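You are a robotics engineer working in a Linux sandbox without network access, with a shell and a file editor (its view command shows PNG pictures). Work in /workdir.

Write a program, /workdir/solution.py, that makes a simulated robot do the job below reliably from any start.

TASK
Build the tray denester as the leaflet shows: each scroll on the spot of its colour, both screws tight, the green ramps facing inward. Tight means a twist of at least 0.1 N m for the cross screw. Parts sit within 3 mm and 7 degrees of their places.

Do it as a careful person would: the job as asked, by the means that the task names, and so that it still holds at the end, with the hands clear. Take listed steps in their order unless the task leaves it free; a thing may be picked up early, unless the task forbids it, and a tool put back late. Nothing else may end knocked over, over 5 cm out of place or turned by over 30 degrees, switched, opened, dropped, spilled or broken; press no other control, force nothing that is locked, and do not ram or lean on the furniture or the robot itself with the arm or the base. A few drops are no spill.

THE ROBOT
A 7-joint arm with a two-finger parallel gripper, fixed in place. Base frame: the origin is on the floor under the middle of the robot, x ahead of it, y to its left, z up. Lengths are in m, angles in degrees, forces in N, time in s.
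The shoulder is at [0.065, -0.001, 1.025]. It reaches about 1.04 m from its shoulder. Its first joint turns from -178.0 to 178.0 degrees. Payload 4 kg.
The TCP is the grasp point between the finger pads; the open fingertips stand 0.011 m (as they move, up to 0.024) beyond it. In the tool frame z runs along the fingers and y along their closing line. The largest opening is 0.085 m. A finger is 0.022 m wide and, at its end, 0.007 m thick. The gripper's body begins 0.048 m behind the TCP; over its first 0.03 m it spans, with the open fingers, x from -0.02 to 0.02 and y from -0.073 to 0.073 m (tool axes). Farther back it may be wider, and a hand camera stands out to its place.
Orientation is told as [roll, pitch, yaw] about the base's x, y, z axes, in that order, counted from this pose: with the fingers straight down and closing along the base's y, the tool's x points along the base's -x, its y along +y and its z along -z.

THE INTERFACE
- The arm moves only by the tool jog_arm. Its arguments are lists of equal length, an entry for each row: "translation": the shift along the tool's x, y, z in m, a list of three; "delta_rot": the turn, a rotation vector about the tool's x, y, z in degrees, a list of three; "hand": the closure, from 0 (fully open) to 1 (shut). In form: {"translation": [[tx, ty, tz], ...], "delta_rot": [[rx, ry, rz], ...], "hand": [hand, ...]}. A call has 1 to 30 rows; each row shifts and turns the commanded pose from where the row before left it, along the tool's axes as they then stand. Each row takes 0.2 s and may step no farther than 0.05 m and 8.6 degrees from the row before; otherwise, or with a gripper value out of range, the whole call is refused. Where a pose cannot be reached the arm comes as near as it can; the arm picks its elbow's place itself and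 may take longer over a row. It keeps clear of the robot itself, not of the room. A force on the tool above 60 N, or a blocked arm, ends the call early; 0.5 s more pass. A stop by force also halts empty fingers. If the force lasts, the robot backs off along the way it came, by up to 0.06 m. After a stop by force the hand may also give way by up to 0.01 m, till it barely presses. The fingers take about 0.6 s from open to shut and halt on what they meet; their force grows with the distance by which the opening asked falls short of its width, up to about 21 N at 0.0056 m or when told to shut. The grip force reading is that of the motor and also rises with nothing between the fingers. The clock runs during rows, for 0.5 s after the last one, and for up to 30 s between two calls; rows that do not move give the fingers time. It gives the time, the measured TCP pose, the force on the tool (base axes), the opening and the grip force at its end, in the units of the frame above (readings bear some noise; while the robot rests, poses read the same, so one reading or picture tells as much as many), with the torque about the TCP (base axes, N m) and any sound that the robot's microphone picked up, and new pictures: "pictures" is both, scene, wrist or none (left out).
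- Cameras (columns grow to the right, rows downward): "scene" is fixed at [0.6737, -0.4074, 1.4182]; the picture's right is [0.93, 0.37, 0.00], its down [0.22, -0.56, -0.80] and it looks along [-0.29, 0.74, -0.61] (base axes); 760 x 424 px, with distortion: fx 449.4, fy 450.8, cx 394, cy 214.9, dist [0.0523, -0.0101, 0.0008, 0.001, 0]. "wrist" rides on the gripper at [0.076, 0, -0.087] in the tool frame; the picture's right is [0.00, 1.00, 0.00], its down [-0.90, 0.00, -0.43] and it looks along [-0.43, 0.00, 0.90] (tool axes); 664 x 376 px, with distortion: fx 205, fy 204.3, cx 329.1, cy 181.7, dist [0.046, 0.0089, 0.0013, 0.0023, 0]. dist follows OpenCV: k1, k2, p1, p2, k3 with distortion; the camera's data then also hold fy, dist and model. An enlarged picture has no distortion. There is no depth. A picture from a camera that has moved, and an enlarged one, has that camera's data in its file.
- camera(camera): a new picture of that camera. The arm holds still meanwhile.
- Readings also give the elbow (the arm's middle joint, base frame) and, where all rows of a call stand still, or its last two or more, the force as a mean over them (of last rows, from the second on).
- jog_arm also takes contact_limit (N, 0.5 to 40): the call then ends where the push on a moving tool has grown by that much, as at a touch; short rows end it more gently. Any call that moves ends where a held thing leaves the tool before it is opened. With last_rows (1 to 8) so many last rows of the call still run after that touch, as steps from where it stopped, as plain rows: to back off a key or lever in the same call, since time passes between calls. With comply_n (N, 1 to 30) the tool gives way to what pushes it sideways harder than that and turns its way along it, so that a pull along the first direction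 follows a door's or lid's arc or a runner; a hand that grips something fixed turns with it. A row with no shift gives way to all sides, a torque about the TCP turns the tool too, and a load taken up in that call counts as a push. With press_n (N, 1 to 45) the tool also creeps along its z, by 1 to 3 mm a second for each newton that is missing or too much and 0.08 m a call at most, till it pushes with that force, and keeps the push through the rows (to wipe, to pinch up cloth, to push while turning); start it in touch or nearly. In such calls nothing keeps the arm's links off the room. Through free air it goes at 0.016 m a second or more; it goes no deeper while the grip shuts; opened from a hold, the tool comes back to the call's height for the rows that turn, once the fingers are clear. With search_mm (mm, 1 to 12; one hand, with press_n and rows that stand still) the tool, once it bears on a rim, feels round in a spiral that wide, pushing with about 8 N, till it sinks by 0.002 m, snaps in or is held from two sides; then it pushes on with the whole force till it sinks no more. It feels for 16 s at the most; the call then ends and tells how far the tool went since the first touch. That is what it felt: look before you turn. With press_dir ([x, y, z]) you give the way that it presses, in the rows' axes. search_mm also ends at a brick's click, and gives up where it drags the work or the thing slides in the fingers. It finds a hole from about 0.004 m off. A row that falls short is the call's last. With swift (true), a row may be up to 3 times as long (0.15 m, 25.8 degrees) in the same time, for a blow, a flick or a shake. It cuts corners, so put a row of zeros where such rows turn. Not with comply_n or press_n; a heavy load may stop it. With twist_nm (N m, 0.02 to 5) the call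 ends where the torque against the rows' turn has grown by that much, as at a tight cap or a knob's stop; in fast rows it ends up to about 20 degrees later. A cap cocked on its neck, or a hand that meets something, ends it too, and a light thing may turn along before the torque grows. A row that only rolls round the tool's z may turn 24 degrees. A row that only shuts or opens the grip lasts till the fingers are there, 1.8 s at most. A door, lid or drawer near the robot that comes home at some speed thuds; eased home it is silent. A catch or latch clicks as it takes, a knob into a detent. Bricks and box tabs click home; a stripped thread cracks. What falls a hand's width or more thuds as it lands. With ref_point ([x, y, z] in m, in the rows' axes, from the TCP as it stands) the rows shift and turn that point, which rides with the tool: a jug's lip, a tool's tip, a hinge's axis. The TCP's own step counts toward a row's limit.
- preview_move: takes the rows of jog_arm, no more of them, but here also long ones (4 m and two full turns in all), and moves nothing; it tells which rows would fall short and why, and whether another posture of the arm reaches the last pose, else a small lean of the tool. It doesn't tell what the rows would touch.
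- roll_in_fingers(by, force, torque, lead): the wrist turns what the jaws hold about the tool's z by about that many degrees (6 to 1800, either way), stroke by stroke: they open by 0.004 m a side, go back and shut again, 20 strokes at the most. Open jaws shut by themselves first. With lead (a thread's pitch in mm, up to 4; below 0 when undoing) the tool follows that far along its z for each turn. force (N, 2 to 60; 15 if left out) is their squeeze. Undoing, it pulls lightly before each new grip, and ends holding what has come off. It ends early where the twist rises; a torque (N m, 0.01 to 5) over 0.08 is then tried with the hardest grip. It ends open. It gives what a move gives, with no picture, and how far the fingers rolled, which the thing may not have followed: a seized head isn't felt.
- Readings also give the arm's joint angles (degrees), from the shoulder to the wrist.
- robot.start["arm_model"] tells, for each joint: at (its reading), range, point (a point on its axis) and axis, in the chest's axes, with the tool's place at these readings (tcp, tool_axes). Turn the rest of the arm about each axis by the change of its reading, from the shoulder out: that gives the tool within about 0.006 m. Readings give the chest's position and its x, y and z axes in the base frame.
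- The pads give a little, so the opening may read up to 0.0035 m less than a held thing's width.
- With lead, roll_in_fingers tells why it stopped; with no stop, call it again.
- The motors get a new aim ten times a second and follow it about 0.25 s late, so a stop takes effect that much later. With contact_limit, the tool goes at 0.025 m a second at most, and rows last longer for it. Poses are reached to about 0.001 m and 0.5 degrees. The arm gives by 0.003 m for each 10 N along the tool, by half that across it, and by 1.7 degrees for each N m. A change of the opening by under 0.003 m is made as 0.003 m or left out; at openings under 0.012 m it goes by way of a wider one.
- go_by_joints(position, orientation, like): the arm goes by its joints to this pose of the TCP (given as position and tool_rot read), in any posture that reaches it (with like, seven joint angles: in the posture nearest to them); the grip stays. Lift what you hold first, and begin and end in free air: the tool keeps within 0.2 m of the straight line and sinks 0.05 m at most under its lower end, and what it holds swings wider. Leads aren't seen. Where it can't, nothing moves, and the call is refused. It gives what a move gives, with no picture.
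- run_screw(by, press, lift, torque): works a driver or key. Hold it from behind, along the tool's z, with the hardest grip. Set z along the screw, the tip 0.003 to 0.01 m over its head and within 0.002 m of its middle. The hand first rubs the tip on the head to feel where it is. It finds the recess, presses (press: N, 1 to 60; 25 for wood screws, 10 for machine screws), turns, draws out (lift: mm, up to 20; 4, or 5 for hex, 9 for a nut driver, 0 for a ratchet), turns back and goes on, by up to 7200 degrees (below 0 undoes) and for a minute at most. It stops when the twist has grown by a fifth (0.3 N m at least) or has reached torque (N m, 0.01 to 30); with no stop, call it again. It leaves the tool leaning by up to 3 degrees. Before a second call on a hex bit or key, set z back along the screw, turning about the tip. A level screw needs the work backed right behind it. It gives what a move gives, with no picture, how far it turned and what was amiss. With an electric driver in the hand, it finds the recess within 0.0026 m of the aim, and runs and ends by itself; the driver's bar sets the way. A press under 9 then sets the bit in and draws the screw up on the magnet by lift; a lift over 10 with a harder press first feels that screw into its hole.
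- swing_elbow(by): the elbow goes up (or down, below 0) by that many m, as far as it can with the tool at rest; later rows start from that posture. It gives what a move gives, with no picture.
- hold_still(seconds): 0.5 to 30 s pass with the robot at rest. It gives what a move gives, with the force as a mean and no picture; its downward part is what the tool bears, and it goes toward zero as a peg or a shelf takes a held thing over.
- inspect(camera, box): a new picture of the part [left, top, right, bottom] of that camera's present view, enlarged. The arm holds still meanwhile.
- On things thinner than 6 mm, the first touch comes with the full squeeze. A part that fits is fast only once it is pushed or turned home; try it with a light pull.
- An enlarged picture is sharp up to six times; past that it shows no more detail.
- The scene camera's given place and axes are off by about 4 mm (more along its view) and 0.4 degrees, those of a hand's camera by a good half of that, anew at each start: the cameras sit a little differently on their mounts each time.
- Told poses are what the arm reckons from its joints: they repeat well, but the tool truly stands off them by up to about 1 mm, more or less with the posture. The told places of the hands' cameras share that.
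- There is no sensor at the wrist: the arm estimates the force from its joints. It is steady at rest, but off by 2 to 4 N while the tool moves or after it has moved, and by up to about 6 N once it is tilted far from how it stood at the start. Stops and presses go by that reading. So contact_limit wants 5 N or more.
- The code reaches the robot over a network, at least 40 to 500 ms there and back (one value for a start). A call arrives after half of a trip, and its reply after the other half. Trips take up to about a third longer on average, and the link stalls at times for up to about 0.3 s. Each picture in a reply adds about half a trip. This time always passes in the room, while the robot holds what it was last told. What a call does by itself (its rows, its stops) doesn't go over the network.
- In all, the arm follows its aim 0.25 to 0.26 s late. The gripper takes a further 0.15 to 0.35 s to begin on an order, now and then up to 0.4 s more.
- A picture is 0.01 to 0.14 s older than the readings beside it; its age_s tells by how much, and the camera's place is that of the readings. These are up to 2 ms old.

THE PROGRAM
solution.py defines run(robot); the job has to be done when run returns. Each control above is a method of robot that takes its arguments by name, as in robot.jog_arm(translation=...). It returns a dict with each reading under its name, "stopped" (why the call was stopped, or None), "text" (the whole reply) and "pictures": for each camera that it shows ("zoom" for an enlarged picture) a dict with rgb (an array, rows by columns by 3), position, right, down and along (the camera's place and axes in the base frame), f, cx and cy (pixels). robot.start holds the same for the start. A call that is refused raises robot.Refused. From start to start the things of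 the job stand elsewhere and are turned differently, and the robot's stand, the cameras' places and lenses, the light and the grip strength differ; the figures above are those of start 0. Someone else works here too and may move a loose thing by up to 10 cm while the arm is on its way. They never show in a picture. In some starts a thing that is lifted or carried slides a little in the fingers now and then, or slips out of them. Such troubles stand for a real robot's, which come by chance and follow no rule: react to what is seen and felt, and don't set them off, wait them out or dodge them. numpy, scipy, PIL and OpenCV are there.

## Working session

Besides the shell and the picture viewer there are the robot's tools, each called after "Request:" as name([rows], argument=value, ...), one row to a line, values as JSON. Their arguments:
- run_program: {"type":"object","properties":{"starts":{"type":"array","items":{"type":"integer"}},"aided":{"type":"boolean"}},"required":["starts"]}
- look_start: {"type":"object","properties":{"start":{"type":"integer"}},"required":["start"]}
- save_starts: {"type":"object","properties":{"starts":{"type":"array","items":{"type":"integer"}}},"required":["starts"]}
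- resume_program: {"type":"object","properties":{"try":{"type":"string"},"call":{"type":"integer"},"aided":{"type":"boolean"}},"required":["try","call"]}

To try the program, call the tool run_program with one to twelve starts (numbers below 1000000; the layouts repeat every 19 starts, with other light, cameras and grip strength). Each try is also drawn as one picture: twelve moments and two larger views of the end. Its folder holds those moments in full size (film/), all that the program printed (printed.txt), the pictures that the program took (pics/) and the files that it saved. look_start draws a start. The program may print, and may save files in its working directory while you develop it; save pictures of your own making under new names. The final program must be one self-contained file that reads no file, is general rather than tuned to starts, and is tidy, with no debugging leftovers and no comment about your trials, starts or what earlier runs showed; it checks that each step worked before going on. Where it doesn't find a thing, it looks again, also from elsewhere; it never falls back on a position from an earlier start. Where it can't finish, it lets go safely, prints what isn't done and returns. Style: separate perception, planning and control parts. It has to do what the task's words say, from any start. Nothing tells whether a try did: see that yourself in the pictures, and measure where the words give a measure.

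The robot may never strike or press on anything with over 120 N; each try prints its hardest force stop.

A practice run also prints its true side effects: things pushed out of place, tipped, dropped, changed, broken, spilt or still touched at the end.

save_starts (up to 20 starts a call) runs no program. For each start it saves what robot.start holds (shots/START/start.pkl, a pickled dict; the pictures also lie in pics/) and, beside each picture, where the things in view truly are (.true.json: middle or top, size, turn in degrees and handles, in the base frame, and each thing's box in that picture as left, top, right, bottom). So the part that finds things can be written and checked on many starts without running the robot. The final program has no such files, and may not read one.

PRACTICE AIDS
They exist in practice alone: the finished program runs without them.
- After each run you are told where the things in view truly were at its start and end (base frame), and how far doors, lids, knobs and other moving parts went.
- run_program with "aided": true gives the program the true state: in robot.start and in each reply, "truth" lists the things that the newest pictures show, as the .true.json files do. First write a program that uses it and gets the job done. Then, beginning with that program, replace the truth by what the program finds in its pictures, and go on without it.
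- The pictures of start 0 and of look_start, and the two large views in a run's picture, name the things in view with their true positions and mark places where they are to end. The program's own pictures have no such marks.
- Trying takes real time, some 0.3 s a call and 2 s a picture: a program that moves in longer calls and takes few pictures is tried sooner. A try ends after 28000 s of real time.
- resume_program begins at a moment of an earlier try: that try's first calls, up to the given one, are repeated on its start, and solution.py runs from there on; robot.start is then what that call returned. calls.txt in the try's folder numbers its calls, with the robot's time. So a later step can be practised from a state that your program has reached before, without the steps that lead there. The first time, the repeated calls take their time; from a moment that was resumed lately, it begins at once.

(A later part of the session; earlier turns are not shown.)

```bash
cd /workdir; wc -l src/*.py; ls runs | tail -8; grep -v '^ ' runs/042_start133/log.txt | cut -c1-220 | head -150
```

```text
   329 src/a_geometry.py
   295 src/b_kit.py
   547 src/c_perception.py
   508 src/d_planning.py
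   138 src/e_control.py
   550 src/f_job.py
  2367 total
041_start132
041_start133
042_start121
042_start132
042_start133
042_start134
042_start135
042_start136
3 t7  go<travel [466.9, 416.7, 983.2] [-0.2, -0.1, -134.3] w85.3 F [-0.6, -0.8, 0.0] j [25, 59, -16, 82, 10]   
5 t11  go<swing [515.4, 410.6, 854.3] [-0.2, 0.1, -45.0] w85.3 F [-2.2, -1.9, 2.1] j [3, 63, -2, 66, 94]   
7 t13  go<swing [515.7, 410.4, 969.6] [0.0, 0.1, -45.1] w85.3 F [-0.2, -3.3, -1.2] j [4, 51, -3, 82, 94]   
9 t17  go<swing [466.3, 410.1, 910.2] [-0.2, 0.1, -135.2] w85.3 F [-1.7, -4.4, 0.7] j [23, 69, -17, 70, 11]   
11 t20  go<swing [466.1, 459.7, 970.0] [0.1, -0.1, 134.8] w85.3 F [-2.4, -2.5, -1.1] j [44, 52, -32, 88, -76]   
13 t22  go<swing [465.8, 459.8, 854.9] [0.0, 0.0, 135.0] w85.3 F [0.2, -1.4, 0.0] j [41, 64, -34, 72, -73]   
15 t27  open_to<feel_post [465.8, 459.8, 855.4] [0.0, 0.1, 135.0] w0.0 F [0.2, -1.4, -0.2] j [41, 64, -34, 72, -73]   
16 t28  go<move [446.0, 389.2, 860.1] [-0.1, 0.0, 135.0] w0.0 F [-3.5, -2.5, 1.2] j [42, 81, -33, 64, -65]   
17 t29  go<move [446.6, 389.9, 844.3] [0.0, 0.0, 135.0] w0.0 F [-0.3, -0.3, -0.6] j [42, 82, -34, 62, -64]   
18 t31  feel<feel_post [446.7, 390.0, 829.3] [0.0, 0.1, 135.0] w0.0 F [-0.3, -2.7, 1.6] j [41, 82, -34, 61, -64] STOP stopped in row 7: the force on the tool changed by as much as was asked; the commanded pose now lies o
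19 t33  go<move [446.5, 389.8, 859.2] [-0.1, 0.1, 135.0] w0.0 F [-1.5, -0.8, -0.5] j [42, 81, -33, 64, -65]   
20 t35  open_to<feel_post [446.5, 389.8, 859.1] [0.0, 0.1, 135.0] w84.8 F [-1.5, -0.8, -0.5] j [42, 81, -33, 64, -65]   
22 t43  go<travel [190.3, 526.7, 983.0] [0.0, -0.1, -104.1] w84.8 F [0.9, -2.3, 0.0] j [14, 70, -8, 76, 6]   
26 t51  go<travel [295.9, 636.1, 980.1] [0.0, 4.9, -110.3] w84.8 F [-2.0, -4.0, 0.6] j [16, 34, -13, 87, 4]   
29 t60  go<travel [583.3, 128.6, 983.6] [0.0, 0.2, -166.1] w84.8 F [-1.1, -2.0, 0.7] j [32, 72, -18, 77, 14]   
32 t66  go<travel [703.5, 212.0, 979.8] [-0.1, 5.0, -162.0] w85.3 F [-1.3, -3.5, -0.8] j [28, 35, -23, 88, 8]   
== PART 0 blue scroll call 33
34 t70  open_to<find [703.4, 211.9, 979.9] [0.0, 5.0, -162.0] w48.1 F [-1.4, -3.5, -0.7] j [28, 35, -23, 88, 8]   
35 t76  go<travel [195.7, 538.0, 983.2] [0.3, 0.0, -104.3] w48.1 F [0.1, -3.8, 0.5] j [15, 67, -8, 77, 6]   
37 t78  open_to<pick [195.7, 538.1, 983.6] [0.3, 0.0, -104.3] w48.1 F [0.1, -3.9, 0.2] j [15, 67, -8, 77, 6]   
38 t83  go<travel [247.7, 467.6, 858.9] [0.0, 0.1, -9.6] w48.1 F [-2.4, -2.4, 0.9] j [-7, 90, 5, 52, 98]   
40 t84  go<move [248.5, 467.4, 824.0] [-0.1, 0.1, -9.6] w48.1 F [-1.1, -1.9, -0.2] j [-5, 91, 4, 47, 98]   
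41 t88  feel<grasp [248.5, 467.0, 788.1] [0.0, 0.1, -9.5] w48.1 F [-0.8, -2.4, -0.1] j [-5, 93, 5, 42, 98]   
42 t89  open_to<close_on [248.6, 467.0, 788.4] [0.0, 0.1, -9.6] w35.3 F [-0.7, -2.3, 0.0] j [-5, 93, 5, 42, 98]   
43 t90  go<move [248.8, 466.9, 796.4] [0.0, 0.1, -9.6] w35.3 F [-1.1, -4.2, -1.5] j [-5, 93, 5, 44, 98]   
45 t104  bring<lower_into [419.1, 323.0, 801.6] [0.0, 0.1, -10.0] w35.3 F [-0.4, -2.3, -0.6] j [-7, 97, 7, 42, 122]   
47 t109  bring<lower_into [472.6, 332.8, 829.4] [0.0, 0.2, -10.0] w35.3 F [-0.5, -2.2, 1.6] j [-8, 85, 7, 51, 125]   
49 t120  bring<lower_into [564.0, 451.0, 816.8] [0.0, 0.1, -10.0] w35.3 F [0.4, -1.4, 0.4] j [-7, 43, 6, 73, 125]   
51 t122  go<move [564.1, 451.3, 814.8] [0.0, 0.1, -10.0] w35.3 F [0.0, -2.2, 1.0] j [-7, 43, 6, 73, 125]   
52 t124  feel<lower_into [564.9, 451.7, 798.4] [-0.1, 0.1, -10.0] w35.3 F [-2.1, -3.4, 6.7] j [-7, 43, 6, 72, 125]   
53 t126  open_to<release [564.9, 451.7, 798.2] [0.0, 0.1, -10.0] w44.3 F [-1.0, -2.1, 0.7] j [-7, 43, 6, 72, 125]   
54 t128  go<move [564.8, 451.5, 849.8] [0.0, 0.1, -10.0] w44.3 F [-1.6, -3.1, 0.0] j [-7, 40, 6, 78, 125]   
== PART 1 yellow scroll call 55
56 t130  open_to<find [564.9, 451.4, 849.4] [0.0, 0.1, -10.0] w48.3 F [-1.7, -3.2, 0.3] j [-7, 40, 6, 78, 125]   
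57 t135  go<travel [195.5, 538.3, 982.3] [0.1, 0.1, -104.3] w48.3 F [-1.4, 0.3, 2.5] j [9, 67, -5, 76, 4]   
59 t137  open_to<pick [195.7, 538.3, 982.4] [0.1, 0.1, -104.3] w48.3 F [-1.3, 0.3, 2.5] j [9, 67, -5, 76, 4]   
60 t142  go<travel [200.9, 514.0, 858.3] [0.1, -0.1, -9.8] w48.3 F [-0.1, -1.6, 0.2] j [-11, 83, 9, 56, 88]   
62 t144  go<move [202.0, 513.8, 823.9] [0.1, 0.0, -9.8] w48.3 F [-1.0, -1.9, -0.6] j [-10, 85, 9, 51, 88]   
63 t147  feel<grasp [202.5, 513.6, 787.5] [0.1, 0.0, -9.8] w48.3 F [-2.2, -1.4, 1.7] j [-10, 86, 10, 46, 87]   
64 t148  open_to<close_on [202.5, 513.6, 787.7] [0.1, 0.0, -9.8] w35.3 F [-2.2, -1.5, 1.7] j [-10, 86, 10, 46, 87]   
65 t150  go<move [202.2, 513.9, 796.0] [0.1, 0.0, -9.8] w35.3 F [-2.3, -1.1, -0.1] j [-10, 86, 10, 47, 87]   
67 t160  bring<lower_into [324.8, 433.7, 804.9] [0.1, 0.0, -9.8] w35.3 F [-1.4, -0.7, -0.2] j [-12, 91, 11, 45, 102]   
69 t165  bring<lower_into [356.4, 447.7, 829.9] [0.1, -0.1, -10.3] w35.3 F [-0.9, -1.5, 0.0] j [-12, 84, 11, 52, 104]   
71 t175  bring<lower_into [509.7, 507.0, 816.3] [0.1, -0.1, -10.3] w35.3 F [-1.6, -2.0, -0.1] j [-11, 42, 11, 73, 116]   
73 t178  go<move [510.1, 507.5, 814.2] [0.0, -0.1, -10.3] w35.3 F [-1.6, -2.1, -0.7] j [-11, 42, 11, 73, 116]   
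74 t180  feel<lower_into [510.0, 508.1, 799.8] [0.0, -0.1, -10.3] w35.3 F [-1.3, -1.0, 4.4] j [-11, 43, 11, 72, 116]   
75 t181  open_to<release [510.3, 508.0, 796.6] [0.0, -0.1, -10.3] w44.3 F [-1.5, -0.7, 0.0] j [-11, 43, 11, 72, 116]   
76 t183  go<move [509.8, 507.6, 852.9] [0.1, -0.1, -10.3] w44.3 F [-0.7, -1.9, -1.7] j [-12, 39, 11, 78, 117]   
== PART 2 yellow scroll call 77
78 t185  open_to<find [509.8, 507.5, 852.3] [0.1, -0.1, -10.3] w48.3 F [-0.7, -1.8, -1.8] j [-12, 39, 11, 78, 116]   
79 t190  go<travel [196.5, 538.3, 984.5] [-0.1, 0.0, -104.5] w48.3 F [-2.7, -0.2, 0.0] j [6, 66, -4, 77, 2]   
81 t192  open_to<pick [196.5, 538.3, 984.3] [-0.1, 0.0, -104.5] w48.3 F [-2.7, -0.2, -0.1] j [6, 66, -4, 77, 2]   
82 t196  go<travel [154.0, 560.2, 858.9] [0.0, 0.0, -9.7] w48.3 F [0.1, -0.7, 0.9] j [-15, 74, 12, 61, 81]   
84 t198  go<move [155.0, 559.6, 824.0] [0.0, 0.0, -9.7] w48.3 F [-1.9, -1.0, 1.4] j [-15, 76, 13, 56, 80]   
85 t201  feel<grasp [154.9, 559.6, 788.8] [0.0, 0.0, -9.6] w48.3 F [0.6, -1.2, 2.0] j [-14, 78, 14, 52, 79]   
86 t203  open_to<close_on [154.9, 559.8, 789.3] [0.0, 0.0, -9.6] w35.3 F [0.5, -1.2, 2.3] j [-14, 78, 14, 52, 79]   
87 t204  go<move [154.8, 560.1, 797.5] [0.0, 0.1, -9.6] w35.3 F [-1.0, -1.2, -0.6] j [-15, 78, 14, 53, 79]   
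89 t216  bring<lower_into [289.0, 425.2, 796.8] [0.0, 0.1, -9.6] w35.3 F [-2.3, -2.4, -0.1] j [-15, 97, 15, 42, 95]   
90 t224  bring<lower_into [426.0, 314.7, 802.2] [0.0, 0.1, -10.1] w35.3 F [-1.5, -2.6, 0.1] j [-17, 97, 16, 43, 115]   
92 t228  bring<lower_into [455.0, 332.3, 817.8] [-0.1, 0.1, -10.1] w35.3 F [-0.2, -2.5, -0.2] j [-17, 89, 16, 49, 117]   
94 t232  bring<lower_into [475.0, 361.6, 818.5] [0.0, 0.0, -10.1] w35.3 F [-1.4, -1.1, -0.9] j [-17, 81, 16, 53, 116]   
96 t235  go<move [475.1, 361.5, 814.9] [-0.1, 0.1, -10.1] w35.3 F [-1.5, -2.0, -1.4] j [-17, 81, 16, 53, 116]   
97 t237  feel<lower_into [475.4, 361.7, 799.1] [-0.1, 0.1, -10.1] w35.3 F [-0.4, -2.1, 1.0] j [-17, 81, 16, 51, 116] STOP stopped in row 7: the force on the tool changed by as much as was asked; the commanded pose now li
98 t238  open_to<release [475.4, 361.7, 799.1] [-0.1, 0.1, -10.1] w44.3 F [-0.3, -2.1, 1.0] j [-17, 81, 16, 51, 116]   
99 t240  go<move [475.3, 361.7, 854.6] [0.0, 0.0, -10.1] w44.3 F [-0.6, -2.0, -0.7] j [-19, 79, 15, 58, 117]   
== PART 3 blue scroll call 100
101 t242  open_to<find [475.2, 361.7, 854.2] [-0.1, 0.1, -10.1] w48.3 F [-0.2, -1.9, -0.8] j [-19, 79, 15, 58, 117]   
102 t247  go<travel [196.2, 536.7, 983.0] [-0.1, -0.3, -104.1] w48.3 F [-1.1, -2.2, 0.9] j [0, 66, 0, 77, 0]   
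104 t249  open_to<pick [196.3, 536.6, 983.1] [-0.1, -0.3, -104.1] w48.3 F [-1.1, -2.2, 0.7] j [0, 66, 0, 77, 0]   
105 t254  go<travel [107.8, 607.0, 859.2] [-0.2, 0.1, -9.6] w48.3 F [-1.4, -3.2, -0.4] j [-20, 63, 17, 67, 74]   
107 t256  go<move [108.3, 606.4, 824.2] [0.1, 0.0, -9.6] w48.3 F [0.5, -0.9, -0.4] j [-19, 66, 18, 62, 73]   
108 t259  feel<grasp [108.6, 606.4, 788.3] [0.1, -0.1, -9.6] w48.3 F [-1.1, -2.0, 0.4] j [-19, 67, 19, 58, 73]   
109 t261  open_to<close_on [108.6, 606.5, 788.7] [0.2, -0.1, -9.6] w35.3 F [-1.2, -1.8, 0.4] j [-19, 67, 19, 58, 73]   
110 t262  go<move [108.3, 606.7, 796.0] [0.1, -0.1, -9.6] w35.3 F [-1.1, -2.8, 0.2] j [-19, 67, 18, 59, 73]   
112 t279  bring<lower_into [360.0, 381.0, 801.3] [0.2, -0.1, -10.1] w35.3 F [-1.5, -0.6, -1.0] j [-21, 96, 21, 44, 100]   
114 t283  bring<lower_into [384.7, 392.4, 812.9] [0.1, -0.1, -10.0] w35.3 F [-1.3, -2.7, -0.3] j [-22, 91, 20, 48, 102]   
116 t287  bring<lower_into [418.4, 418.1, 816.8] [0.1, -0.1, -10.0] w35.3 F [-1.7, -1.5, -0.5] j [-22, 81, 20, 54, 105]   
118 t290  go<move [418.9, 418.3, 814.6] [0.1, -0.1, -10.0] w35.3 F [-0.5, -1.8, 0.2] j [-22, 81, 20, 54, 105]   
119 t292  feel<lower_into [419.1, 417.9, 798.9] [0.1, -0.1, -10.0] w35.3 F [-1.4, -2.5, 3.1] j [-22, 82, 21, 52, 104] STOP stopped in row 7: the force on the tool changed by as much as was asked; the commanded pose now l
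120 t294  open_to<release [419.1, 417.9, 798.8] [0.1, -0.1, -10.0] w44.3 F [-1.5, -2.5, 2.9] j [-22, 82, 21, 52, 104]   
121 t295  go<move [419.0, 417.7, 854.0] [0.2, -0.1, -10.1] w44.3 F [-3.0, -2.7, -1.6] j [-24, 79, 19, 59, 105]   
== PART 4 bearing bar call 122
123 t297  open_to<find [419.0, 417.8, 854.1] [0.1, -0.1, -10.1] w35.7 F [-3.0, -2.7, -1.7] j [-24, 79, 19, 59, 106]   
124 t304  go<travel [594.2, 132.9, 982.6] [0.1, -0.1, -166.2] w35.7 F [-0.6, 0.7, 0.0] j [12, 68, -7, 76, 5]   
126 t306  open_to<pick [594.2, 133.0, 982.6] [0.1, -0.1, -166.1] w35.7 F [-0.7, 0.7, 0.0] j [12, 68, -7, 76, 5]   
127 t310  go<travel [547.9, 171.3, 855.3] [-0.2, -0.2, 129.1] w35.7 F [-1.9, -1.7, 1.6] j [25, 88, -20, 55, -53]   
129 t311  go<move [546.5, 170.7, 821.8] [-0.2, -0.3, 129.1] w35.7 F [-1.3, -0.5, -0.3] j [24, 90, -21, 51, -52]   
130 t314  feel<grasp [546.5, 170.6, 784.9] [0.0, 0.1, 129.0] w35.7 F [-0.4, -2.2, 0.3] j [23, 91, -23, 46, -51]   
131 t316  open_to<close_on [546.5, 170.7, 785.3] [-0.1, 0.1, 129.0] w22.1 F [-0.3, -2.1, 0.5] j [23, 91, -23, 46, -51]   
132 t317  go<move [546.7, 170.9, 794.2] [0.0, 0.1, 129.1] w22.1 F [-2.9, -1.5, -0.1] j [23, 91, -22, 47, -51]   
134 t321  bring<lower_into [576.3, 199.8, 807.3] [-0.1, 0.1, 129.1] w22.1 F [-1.0, -1.8, -0.4] j [24, 82, -22, 54, -55]   
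136 t331  bring<lower_into [652.7, 359.2, 796.7] [0.1, 0.0, 167.1] w22.1 F [-1.5, -1.9, -1.0] j [16, 37, -16, 76, -38]   
138 t335  bring<lower_into [649.2, 385.7, 792.4] [0.0, 0.0, -151.7] w22.1 F [-1.1, -1.9, 0.0] j [10, 31, -9, 78, -1]   
140 t338  bring<lower_into [632.0, 402.7, 816.5] [0.2, -0.1, -117.4] w22.1 F [-1.4, -2.5, -0.5] j [5, 32, -4, 79, 28]   
142 t341  bring<lower_into [605.3, 421.3, 846.9] [-0.1, -0.2, -67.2] w22.1 F [-2.2, -2.1, -1.5] j [0, 34, 0, 80, 74]   
144 t346  bring<lower_into [536.9, 480.3, 846.1] [0.0, 0.1, -45.2] w22.1 F [-0.4, -2.2, -0.7] j [-4, 41, 4, 77, 87]   
146 t347  go<move [537.1, 480.2, 842.9] [0.0, 0.1, -44.7] w22.1 F [-1.0, -2.3, 0.0] j [-5, 41, 4, 76, 88]   
147 t349  feel<lower_into [537.2, 480.4, 826.0] [0.0, 0.0, -44.7] w22.1 F [-0.8, -1.7, 3.3] j [-5, 42, 4, 74, 88]   
148 t350  open_to<release [537.2, 480.1, 823.1] [0.0, 0.0, -44.7] w31.3 F [-1.0, -0.4, 0.9] j [-5, 42, 4, 74, 88]   
149 t352  go<move [537.4, 480.0, 878.7] [0.1, 0.0, -44.7] w31.3 F [-0.2, -1.2, -0.2] j [-5, 37, 4, 81, 88]   
== PART 5 bearing bar call 150
151 t354  open_to<find [537.5, 480.0, 878.8] [0.0, 0.0, -44.7] w35.3 F [-0.2, -1.3, -0.1] j [-5, 37, 4, 81, 88]   
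152 t360  go<travel [593.5, 132.3, 984.0] [-0.1, 0.1, -166.1] w35.3 F [-1.0, -1.5, -0.2] j [21, 68, -13, 77, 9]   
154 t362  open_to<pick [593.5, 132.5, 983.9] [-0.1, 0.1, -166.0] w35.3 F [-1.0, -1.5, -0.2] j [21, 68, -13, 77, 9]   
155 t366  go<travel [633.3, 62.4, 856.8] [0.1, -0.1, 128.9] w35.3 F [-0.8, -2.3, 0.6] j [34, 73, -27, 65, -38]   
157 t367  go<move [633.6, 62.8, 822.4] [0.1, -0.1, 128.9] w35.3 F [0.9, -0.8, -1.0] j [32, 75, -28, 61, -37]   
158 t370  feel<grasp [633.1, 63.3, 786.2] [0.1, -0.1, 128.9] w35.3 F [0.1, -1.8, 1.3] j [31, 77, -30, 57, -36]   
159 t372  open_to<close_on [633.2, 63.3, 786.4] [0.1, -0.1, 128.9] w22.1 F [0.1, -1.9, 1.6] j [31, 77, -30, 57, -36]   
160 t373  go<move [633.5, 63.4, 795.3] [0.2, -0.1, 128.9] w22.1 F [-0.2, -3.2, 0.4] j [31, 76, -29, 58, -36]   
162 t384  bring<lower_into [520.7, 232.0, 807.4] [0.2, 0.1, 157.8] w22.1 F [-0.5, -2.1, 0.5] j [25, 90, -23, 49, -29]   
164 t388  bring<lower_into [503.5, 289.0, 821.7] [0.2, -0.1, -149.2] w22.1 F [-0.4, -1.3, -1.9] j [12, 86, -11, 51, 6]   
166 t392  bring<lower_into [493.1, 329.2, 848.5] [0.2, 0.1, -113.0] w22.1 F [-0.3, -3.8, -0.5] j [3, 82, -2, 55, 31]   
168 t396  bring<lower_into [446.8, 389.7, 843.6] [0.1, -0.3, -45.0] w22.1 F [-0.1, -2.2, -1.4] j [-14, 80, 12, 56, 80]   
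170 t397  go<move [445.8, 389.6, 841.5] [0.2, -0.3, -45.0] w22.1 F [0.9, -1.9, -0.1] j [-14, 80, 12, 55, 80]   
171 t399  feel<lower_into [445.9, 390.0, 824.3] [0.2, -0.3, -45.0] w22.1 F [-0.9, -2.2, 5.3] j [-13, 81, 12, 53, 80]   
172 t401  open_to<release [445.8, 389.9, 824.3] [0.1, -0.3, -45.0] w31.3 F [0.1, -1.0, -0.1] j [-13, 81, 12, 53, 80]   
173 t403  go<move [446.4, 389.4, 877.1] [0.2, -0.3, -45.0] w31.3 F [-1.2, -1.7, -0.7] j [-15, 78, 11, 60, 81]   
== PART 6 cross screw call 174
175 t405  open_to<find [446.0, 389.3, 876.5] [0.1, -0.3, -45.0] w23.1 F [-1.2, -1.7, -0.8] j [-15, 78, 11, 60, 81]   
176 t410  go<travel [593.8, 132.5, 982.1] [-0.2, -0.2, -165.9] w23.1 F [-0.5, -2.4, 0.5] j [14, 68, -8, 76, 6]   
178 t412  open_to<pick [593.7, 132.6, 982.2] [-0.1, -0.2, -165.9] w23.1 F [-0.5, -2.3, 0.5] j [14, 68, -8, 76, 6]   
179 t416  go<travel [582.8, 238.9, 869.8] [0.0, 0.0, -141.3] w23.1 F [-0.1, -2.0, 0.5] j [6, 72, -5, 62, 18]   
181 t417  go<move [581.3, 238.1, 836.4] [0.0, 0.0, -141.3] w23.1 F [1.8, -2.2, 0.4] j [7, 75, -6, 58, 19]   
182 t420  feel<grasp [581.4, 237.8, 799.3] [0.0, 0.0, -141.3] w23.1 F [-1.8, -2.7, 0.2] j [7, 77, -6, 53, 19]   
183 t422  open_to<close_on [581.3, 238.0, 799.6] [-0.1, 0.0, -141.3] w10.7 F [-2.3, -2.5, 0.7] j [7, 77, -6, 53, 19]   
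184 t423  go<move [582.0, 237.5, 821.1] [0.0, 0.0, -141.3] w10.7 F [-0.6, -2.7, -0.5] j [7, 76, -6, 56, 19]   
186 t434  bring<lower_into [627.2, 407.0, 820.8] [0.1, 0.0, -137.9] w10.7 F [-0.7, -2.5, -1.5] j [6, 32, -6, 79, 8]   
188 t438  bring<lower_into [592.0, 439.2, 860.2] [0.1, -0.1, -137.0] w10.7 F [-0.7, -2.6, -0.3] j [6, 33, -6, 83, 5]   
190 t443  bring<lower_into [536.7, 479.9, 860.0] [0.1, -0.1, -135.0] w10.7 F [-0.4, -3.6, -1.7] j [6, 40, -5, 79, 2]   
192 t444  go<move [536.4, 481.1, 856.7] [0.1, -0.1, -135.0] w10.7 F [0.1, -3.6, -0.5] j [6, 40, -5, 79, 2]   
193 t446  feel<lower_into [536.6, 479.9, 843.0] [0.2, -0.1, -135.0] w10.7 F [0.4, -1.9, -3.3] j [6, 41, -5, 77, 2] STOP stopped in row 6: the force on the tool changed by as much as was asked; the commanded pose now lies
194 t468 roll_in_fingers roll_in<fit_part<persist [537.6, 481.2, 842.0] [-0.1, 0.0, -125.5] w0.0 F [-1.5, -2.0, 0.0] j [1, 40, -1, 77, 9] STOP the grip shut on nothing  rolled 170.0
195 t469  open_to<release [537.5, 481.3, 842.0] [-0.1, 0.0, -125.5] w18.9 F [-1.4, -2.0, 0.0] j [1, 40, -1, 77, 9]   
196 t471  go<move [537.0, 481.1, 898.0] [-0.1, 0.0, -125.5] w18.9 F [-2.3, -0.8, 0.9] j [1, 35, 0, 85, 9]   
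>> The cross screw: it doesn't show in its seat.
199 t474  go<move [536.9, 481.0, 937.0] [-0.1, -0.1, -125.5] w18.9 F [-0.9, -1.6, -1.2] j [1, 28, 0, 92, 9]   
200 t476  open_to<search [537.2, 481.0, 936.6] [-0.1, -0.1, -125.5] w85.3 F [-1.2, -1.0, -0.2] j [1, 28, 0, 91, 9]   
201 t480  go<travel [196.5, 538.0, 983.0] [0.1, 0.1, -104.4] w85.3 F [-0.9, -2.5, -1.5] j [-6, 66, 3, 76, -2]   
203 t487  go<travel [594.3, 132.4, 983.4] [-0.1, 0.0, -166.0] w85.3 F [-1.8, -2.7, 0.5] j [15, 68, -9, 76, 6]   
205 t492  go<travel [558.1, 425.1, 953.2] [0.1, 0.2, 110.2] w85.3 F [0.1, -2.7, -1.2] j [30, 38, -24, 90, -100]   
207 t498  go<travel [548.9, 491.5, 953.4] [-0.1, 0.2, -134.9] w85.3 F [-0.5, -0.7, 0.4] j [13, 11, -12, 102, 1]   
209 t503  go<travel [481.6, 500.9, 953.5] [0.1, 0.0, -19.6] w85.3 F [-0.7, -2.5, -0.8] j [0, 37, 0, 88, 110]   
211 t536  go<travel [541.0, 429.8, 954.5] [-0.1, -0.1, -138.4] w85.3 F [-3.2, -2.7, -0.1] j [23, 42, -18, 87, 7]   
212 t540  go<travel [600.1, 358.8, 953.9] [-0.1, -0.1, 103.4] w85.3 F [-1.5, -3.5, -0.1] j [42, 41, -33, 91, -96]   
213 t542 swing_elbow lift_elbow<travel<stand_back [600.1, 359.0, 954.3] [0.0, 0.0, 103.5] w85.3 F [-1.1, -2.1, -0.1] j [24, 41, -19, 88, -101]   
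215 t547  go<travel [602.7, 430.7, 953.7] [-0.2, 0.1, -141.5] w85.3 F [-0.6, -0.9, -1.0] j [8, 10, -7, 102, 1]   
217 t552  go<travel [532.2, 444.5, 954.2] [-0.1, -0.2, -26.6] w85.3 F [-1.4, -2.3, -0.2] j [-8, 40, 6, 87, 107]   
219 t574  go<travel [512.9, 391.8, 953.7] [0.1, 0.1, -138.7] w85.3 F [-1.4, -1.1, -1.5] j [14, 58, -10, 78, 6]   
220 t578  go<travel [493.1, 338.6, 954.0] [-0.1, 0.0, 109.1] w85.3 F [-2.3, -0.8, 0.3] j [42, 72, -26, 76, -89]   
221 t580 swing_elbow lift_elbow<travel<stand_back [493.4, 338.6, 953.9] [-0.1, 0.0, 109.1] w85.3 F [-2.7, -1.6, -0.2] j [25, 72, -15, 73, -97]   
```

```bash
cd /workdir; grep -h -A3 'feel<lower_into' runs/042_start13[2-6]/log.txt runs/041_start1*/log.txt | grep -B1 'roll_in_fingers' | grep -v '^--' | cut -c1-200 | awk '{print $3,$4,$5,$6,$7,$8,$9,$10,$11,$12,$13,$14,$15,$16,$17,$18,$23,$24,$25,$26,$27,$28,$29}' | head -80; sed -n '/^== PART 6/,/doesn.t show/p' runs/042_start133/log.txt | cut -c1-260
```

```text
feel<lower_into [537.0, 480.2, 842.9] [0.1, 0.0, -135.7] w10.8 F [-0.3, -1.5, 6.2] j [-3, 41, 2,       
roll_in_fingers roll_in<fit_part<persist [537.2, 480.2, 841.0] [0.3, -0.2, 54.6] w17.7 F [0.4, 0.6, 0.2] j [24, 42, 890.0      
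feel<lower_into [445.7, 388.9, 843.4] [0.0, -0.1, -135.0] w10.8 F [0.0, -1.1, 6.1] j [-10, 80, 8,       
roll_in_fingers roll_in<fit_part<persist [446.4, 389.5, 841.4] [0.1, -0.2, 34.8] w17.3 F [-0.9, 0.2, -0.5] j [38, 82, 910.0      
feel<lower_into [536.6, 479.9, 843.0] [0.2, -0.1, -135.0] w10.7 F [0.4, -1.9, -3.3] j [6, 41, -5, in row 6: the force on the
roll_in_fingers roll_in<fit_part<persist [537.6, 481.2, 842.0] [-0.1, 0.0, -125.5] w0.0 F [-1.5, -2.0, 0.0] j [1, 40, the grip shut on nothing rolled 170.0
feel<lower_into [717.5, 60.3, 842.6] [-0.1, 0.0, 179.7] w10.8 F [-3.4, 0.1, 5.8] j [-1, 48, 1,       
roll_in_fingers roll_in<fit_part<persist [719.1, 60.7, 841.8] [0.1, -0.6, 10.1] w16.4 F [0.2, 1.4, 0.2] j [32, 49, 890.0      
feel<lower_into [590.6, 60.4, 843.7] [0.1, 0.1, 179.7] w10.8 F [-1.5, 3.2, 2.7] j [-2, 84, 2, in row 6: the force on the
roll_in_fingers roll_in<fit_part<persist [590.7, 60.2, 842.3] [0.4, 0.4, -10.4] w17.2 F [-1.1, 1.3, 1.4] j [47, 85, 910.0      
feel<lower_into [500.5, 443.7, 842.2] [0.0, 0.0, -135.1] w10.6 F [-1.9, -0.7, 3.7] j [-12, 59, 10,       
roll_in_fingers roll_in<fit_part<persist [500.8, 444.6, 839.8] [-0.1, 0.0, 44.2] w17.5 F [0.0, -0.3, 0.1] j [31, 61, 900.0      
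feel<lower_into [410.7, 354.2, 842.1] [0.1, 0.2, -135.0] w10.6 F [0.7, 0.0, 0.7] j [-8, 92, 7, in row 6: the force on the
roll_in_fingers roll_in<fit_part<persist [410.1, 353.7, 840.0] [0.0, 0.0, 24.8] w16.3 F [0.6, 0.4, 0.5] j [43, 93, 920.0      
feel<lower_into [465.7, 338.4, 844.1] [0.0, 0.0, -135.1] w10.4 F [3.1, -0.6, -2.0] j [14, 86, -12, in row 6: the force on the
roll_in_fingers roll_in<fit_part<persist [465.5, 338.2, 842.1] [0.1, -0.2, 24.6] w17.6 F [2.8, -0.2, -2.0] j [44, 87, 920.0      
feel<lower_into [375.0, 247.7, 842.6] [0.0, -0.1, -134.9] w10.8 F [1.3, -2.0, -1.7] j [-1, 111, 1, in row 6: the force on the
roll_in_fingers roll_in<fit_part<persist [375.0, 248.0, 840.1] [0.5, 0.2, -5.1] w17.6 F [1.9, -0.3, -0.5] j [64, 113, 950.0      
feel<lower_into [537.5, 480.4, 845.3] [0.1, 0.2, -135.3] w10.5 F [-0.7, -0.6, 8.4] j [-8, 41, 8,       
roll_in_fingers roll_in<fit_part<persist [537.2, 480.2, 843.0] [0.0, -0.5, 55.0] w17.0 F [1.2, 0.7, -0.8] j [24, 43, 890.0      
feel<lower_into [446.4, 389.4, 843.7] [0.0, 0.0, -134.8] w10.9 F [-0.1, -0.8, 5.5] j [-10, 80, 8,       
roll_in_fingers roll_in<fit_part<persist [446.1, 389.7, 842.3] [0.1, -1.0, 35.4] w17.0 F [0.6, 0.1, -0.8] j [38, 83, 910.0      
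feel<lower_into [501.2, 445.1, 844.5] [0.0, 0.1, -134.7] w10.8 F [-1.1, -1.3, 2.3] j [-8, 59, 7, in row 6: the force on the
roll_in_fingers roll_in<fit_part<persist [501.5, 445.0, 842.5] [0.0, -0.1, 44.4] w16.1 F [-0.6, 0.4, 0.9] j [31, 60, 900.0      
feel<lower_into [410.8, 354.4, 842.7] [0.0, 0.2, -135.0] w10.8 F [-1.7, -3.4, 5.7] j [-8, 92, 7,       
roll_in_fingers roll_in<fit_part<persist [411.4, 354.7, 840.8] [-0.1, -0.3, 24.6] w17.5 F [-1.3, 0.1, 1.3] j [43, 93, 920.0      
feel<lower_into [501.7, 374.0, 842.8] [0.2, 0.3, -135.2] w10.7 F [0.8, -0.9, 8.5] j [11, 74, -9,       
roll_in_fingers roll_in<fit_part<persist [502.0, 374.2, 839.5] [0.0, 0.1, 24.5] w17.5 F [0.7, 2.0, 0.5] j [40, 74, 920.0      
feel<lower_into [410.7, 283.4, 842.4] [0.1, 0.1, -135.4] w10.7 F [1.1, 1.7, 0.6] j [-2, 102, 2, in row 6: the force on the
roll_in_fingers roll_in<fit_part<persist [411.1, 283.8, 840.5] [-0.2, -0.1, 4.3] w17.5 F [0.5, 1.8, 0.3] j [56, 103, 940.0      
feel<lower_into [571.5, 444.3, 843.0] [-0.1, 0.0, -134.9] w10.4 F [-0.4, 3.0, 2.3] j [15, 41, -14, in row 7: the force on the
roll_in_fingers roll_in<fit_part<persist [571.9, 445.0, 841.6] [-0.1, 0.1, 44.7] w17.6 F [0.6, 2.2, -0.9] j [27, 41, 900.0      
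feel<lower_into [480.2, 354.1, 841.6] [-0.1, 0.1, -134.9] w10.9 F [-0.1, 1.4, 3.1] j [-10, 80, 8,       
roll_in_fingers roll_in<fit_part<persist [480.6, 354.4, 838.2] [-0.2, -0.8, 124.8] w17.6 F [0.7, 0.8, -1.2] j [15, 81, 820.0      
feel<lower_into [465.9, 479.8, 843.2] [0.0, -0.1, -135.1] w10.8 F [-0.1, -0.6, 2.0] j [-12, 58, 10, in row 6: the force on the
roll_in_fingers roll_in<fit_part<persist [466.1, 480.2, 841.0] [-0.1, -0.2, 55.0] w17.6 F [0.4, 0.2, -0.1] j [28, 60, 890.0      
feel<lower_into [375.3, 389.6, 843.7] [0.3, -0.2, -135.2] w10.8 F [-1.2, -3.0, 6.0] j [-8, 91, 7,       
roll_in_fingers roll_in<fit_part<persist [376.2, 390.0, 842.6] [0.3, 0.4, 24.3] w17.2 F [-1.0, -1.2, 1.6] j [46, 92, 920.0      
feel<lower_into [536.9, 409.8, 844.2] [0.1, -0.3, -135.0] w10.8 F [-4.5, -0.4, 4.7] j [11, 58, -10,       
roll_in_fingers roll_in<fit_part<persist [537.1, 410.0, 843.0] [0.2, -0.3, 34.8] w17.6 F [-1.6, 0.5, -1.8] j [34, 60, 910.0      
feel<lower_into [446.0, 318.9, 844.3] [0.1, 0.0, -135.3] w10.8 F [-3.4, -0.2, 6.9] j [-8, 91, 6,       
roll_in_fingers roll_in<fit_part<persist [446.7, 318.9, 843.5] [0.6, 0.1, 14.5] w17.3 F [-2.4, 1.2, -2.6] j [45, 93, 930.0      
feel<lower_into [465.6, 480.0, 842.3] [0.1, -0.1, -135.0] w10.9 F [0.8, 1.2, 2.7] j [-9, 58, 8, in row 7: the force on the
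roll_in_fingers roll_in<fit_part<persist [466.1, 480.8, 839.5] [-0.5, -0.2, 54.7] w17.7 F [0.7, 0.7, 0.0] j [29, 60, 890.0      
feel<lower_into [375.3, 389.3, 841.9] [-0.2, 0.3, -135.0] w10.9 F [-0.6, 0.2, 1.8] j [-7, 92, 6, in row 6: the force on the
roll_in_fingers roll_in<fit_part<persist [376.2, 390.4, 839.2] [-0.1, -0.2, 25.0] w17.7 F [-0.5, -0.3, 0.1] j [45, 93, 920.0      
feel<lower_into [537.2, 481.3, 843.1] [1.0, -1.5, -135.2] w10.9 F [-0.6, 5.9, -0.2] j [3, 37, -2, in row 6: the force on the
roll_in_fingers roll_in<fit_part<persist [537.0, 480.8, 840.7] [-0.2, 2.0, 54.6] w17.1 F [0.6, -0.1, 0.5] j [24, 37, 890.0      
feel<lower_into [446.5, 390.0, 844.7] [-0.1, -0.1, -134.9] w10.4 F [-1.9, -0.4, 6.8] j [-8, 80, 7,       
roll_in_fingers roll_in<fit_part<persist [445.9, 390.1, 842.6] [-0.5, 0.0, 34.8] w17.6 F [-1.8, 0.7, -0.9] j [39, 81, 910.0      
feel<lower_into [501.8, 516.2, 842.3] [0.1, 0.0, -135.2] w10.4 F [2.1, 3.9, 4.5] j [9, 40, -8,       
roll_in_fingers roll_in<fit_part<persist [501.5, 515.3, 839.5] [0.2, -0.3, 102.6] w16.5 F [1.9, 0.9, 0.5] j [18, 41, 841.0      
feel<lower_into [410.6, 424.8, 844.6] [0.0, 0.0, -135.1] w10.4 F [0.8, 0.3, 6.7] j [-6, 80, 5,       
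roll_in_fingers roll_in<fit_part<persist [411.4, 425.1, 842.4] [0.8, -0.1, 34.2] w17.6 F [1.0, 0.5, 1.2] j [38, 81, 910.0      
feel<lower_into [537.7, 410.4, 844.6] [-0.1, 0.0, -135.2] w10.9 F [-1.0, 1.3, 7.0] j [4, 58, -3,       
roll_in_fingers roll_in<fit_part<persist [536.9, 409.4, 842.9] [0.4, -0.6, 44.7] w17.2 F [0.3, 2.3, 0.3] j [32, 61, 900.0      
feel<lower_into [446.5, 319.0, 843.9] [0.2, -0.4, -135.1] w10.9 F [1.4, 2.4, -0.2] j [-8, 91, 6, in row 6: the force on the
roll_in_fingers roll_in<fit_part<persist [445.8, 319.2, 843.2] [-0.3, 0.0, 14.2] w17.2 F [0.2, 0.9, 1.1] j [45, 92, 930.0      
feel<lower_into [537.1, 480.4, 844.5] [0.0, 0.2, -135.4] w10.8 F [-1.6, -1.1, 4.7] j [6, 41, -5,       
roll_in_fingers roll_in<fit_part<persist [536.7, 479.8, 842.3] [0.6, 0.0, 54.6] w16.8 F [-0.5, 0.3, 2.3] j [26, 41, 890.0      
feel<lower_into [446.6, 389.7, 842.6] [0.1, -0.3, -135.0] w10.8 F [-3.2, -1.1, 4.8] j [-8, 80, 7,       
roll_in_fingers roll_in<fit_part<persist [446.7, 389.4, 840.2] [0.4, 0.3, 33.9] w17.7 F [0.2, 1.2, 1.5] j [38, 81, 910.0      
feel<lower_into [536.7, 480.1, 844.8] [0.2, 0.1, -135.0] w10.5 F [-1.0, -5.6, 5.4] j [4, 41, -4,       
roll_in_fingers roll_in<fit_part<persist [536.1, 480.4, 842.9] [-0.7, 0.1, 55.2] w17.6 F [-2.3, -2.7, -0.4] j [27, 42, 890.0      
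feel<lower_into [445.9, 389.2, 843.1] [0.2, -0.1, -135.2] w10.7 F [-1.3, -3.0, 0.5] j [-7, 80, 6, in row 6: the force on the
roll_in_fingers roll_in<fit_part<persist [446.7, 389.9, 841.8] [0.4, -0.2, 34.4] w17.2 F [-0.3, -2.1, -0.9] j [38, 82, 910.0      
== PART 6 cross screw call 174
175 t405  open_to<find [446.0, 389.3, 876.5] [0.1, -0.3, -45.0] w23.1 F [-1.2, -1.7, -0.8] j [-15, 78, 11, 60, 81]   
176 t410  go<travel [593.8, 132.5, 982.1] [-0.2, -0.2, -165.9] w23.1 F [-0.5, -2.4, 0.5] j [14, 68, -8, 76, 6]   
   fit sight BOARD pic 63 sup 0.99 d [0.2, -3.8, -0.0, 0.0, -0.0, -0.1] at [618.2, 139.0, 740.3]
178 t412  open_to<pick [593.7, 132.6, 982.2] [-0.1, -0.2, -165.9] w23.1 F [-0.5, -2.3, 0.5] j [14, 68, -8, 76, 6]   
179 t416  go<travel [582.8, 238.9, 869.8] [0.0, 0.0, -141.3] w23.1 F [-0.1, -2.0, 0.5] j [6, 72, -5, 62, 18]   
   fit look_at SCREW pic 64 sup 0.96 d [-0.3, -1.4, 0.0, -0.0, 0.0, -0.0] at [581.4, 237.8, 761.3]
181 t417  go<move [581.3, 238.1, 836.4] [0.0, 0.0, -141.3] w23.1 F [1.8, -2.2, 0.4] j [7, 75, -6, 58, 19]   
182 t420  feel<grasp [581.4, 237.8, 799.3] [0.0, 0.0, -141.3] w23.1 F [-1.8, -2.7, 0.2] j [7, 77, -6, 53, 19]   
183 t422  open_to<close_on [581.3, 238.0, 799.6] [-0.1, 0.0, -141.3] w10.7 F [-2.3, -2.5, 0.7] j [7, 77, -6, 53, 19]   
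184 t423  go<move [582.0, 237.5, 821.1] [0.0, 0.0, -141.3] w10.7 F [-0.6, -2.7, -0.5] j [7, 76, -6, 56, 19]   
   held bring cross screw pic 65 sup 0.88 d [-0.2, -0.1, -0.3, -0.0, -0.0, 0.0] at [581.9, 237.2, 783.1]
186 t434  bring<lower_into [627.2, 407.0, 820.8] [0.1, 0.0, -137.9] w10.7 F [-0.7, -2.5, -1.5] j [6, 32, -6, 79, 8]   
   held bring cross screw pic 66 sup 0.88 d [-0.3, -0.1, -0.2, -0.0, -0.0, 0.0] at [627.2, 406.5, 782.7]
188 t438  bring<lower_into [592.0, 439.2, 860.2] [0.1, -0.1, -137.0] w10.7 F [-0.7, -2.6, -0.3] j [6, 33, -6, 83, 5]   
   held bring cross screw pic 67 sup 0.83 d [-0.2, -0.1, -0.2, -0.0, -0.0, 0.0] at [592.0, 438.8, 822.1]
190 t443  bring<lower_into [536.7, 479.9, 860.0] [0.1, -0.1, -135.0] w10.7 F [-0.4, -3.6, -1.7] j [6, 40, -5, 79, 2]   
   held lower_into cross screw pic 68 sup 0.88 d [-0.2, -0.1, -0.3, -0.0, -0.0, 0.0] at [536.7, 479.5, 822.1]
   fit seat_offset BAR pic 68 sup 0.82 d [-0.7, -0.1, -0.0, 0.0, 0.0, 0.0] at [536.5, 480.3, 805.3]
192 t444  go<move [536.4, 481.1, 856.7] [0.1, -0.1, -135.0] w10.7 F [0.1, -3.6, -0.5] j [6, 40, -5, 79, 2]   
193 t446  feel<lower_into [536.6, 479.9, 843.0] [0.2, -0.1, -135.0] w10.7 F [0.4, -1.9, -3.3] j [6, 41, -5, 77, 2] STOP stopped in row 6: the force on the tool changed by as much as was asked; the commanded pose now lies on the ro  
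194 t468 roll_in_fingers roll_in<fit_part<persist [537.6, 481.2, 842.0] [-0.1, 0.0, -125.5] w0.0 F [-1.5, -2.0, 0.0] j [1, 40, -1, 77, 9] STOP the grip shut on nothing  rolled 170.0
195 t469  open_to<release [537.5, 481.3, 842.0] [-0.1, 0.0, -125.5] w18.9 F [-1.4, -2.0, 0.0] j [1, 40, -1, 77, 9]   
196 t471  go<move [537.0, 481.1, 898.0] [-0.1, 0.0, -125.5] w18.9 F [-2.3, -0.8, 0.9] j [1, 35, 0, 85, 9]   
   fit look_at SCREW pic 69 sup 0.43 d [0.4, 1.3, -0.3, 0.0, 0.0, 0.0] at [538.3, 480.4, 801.0]
>> The cross screw: it doesn't show in its seat.
```

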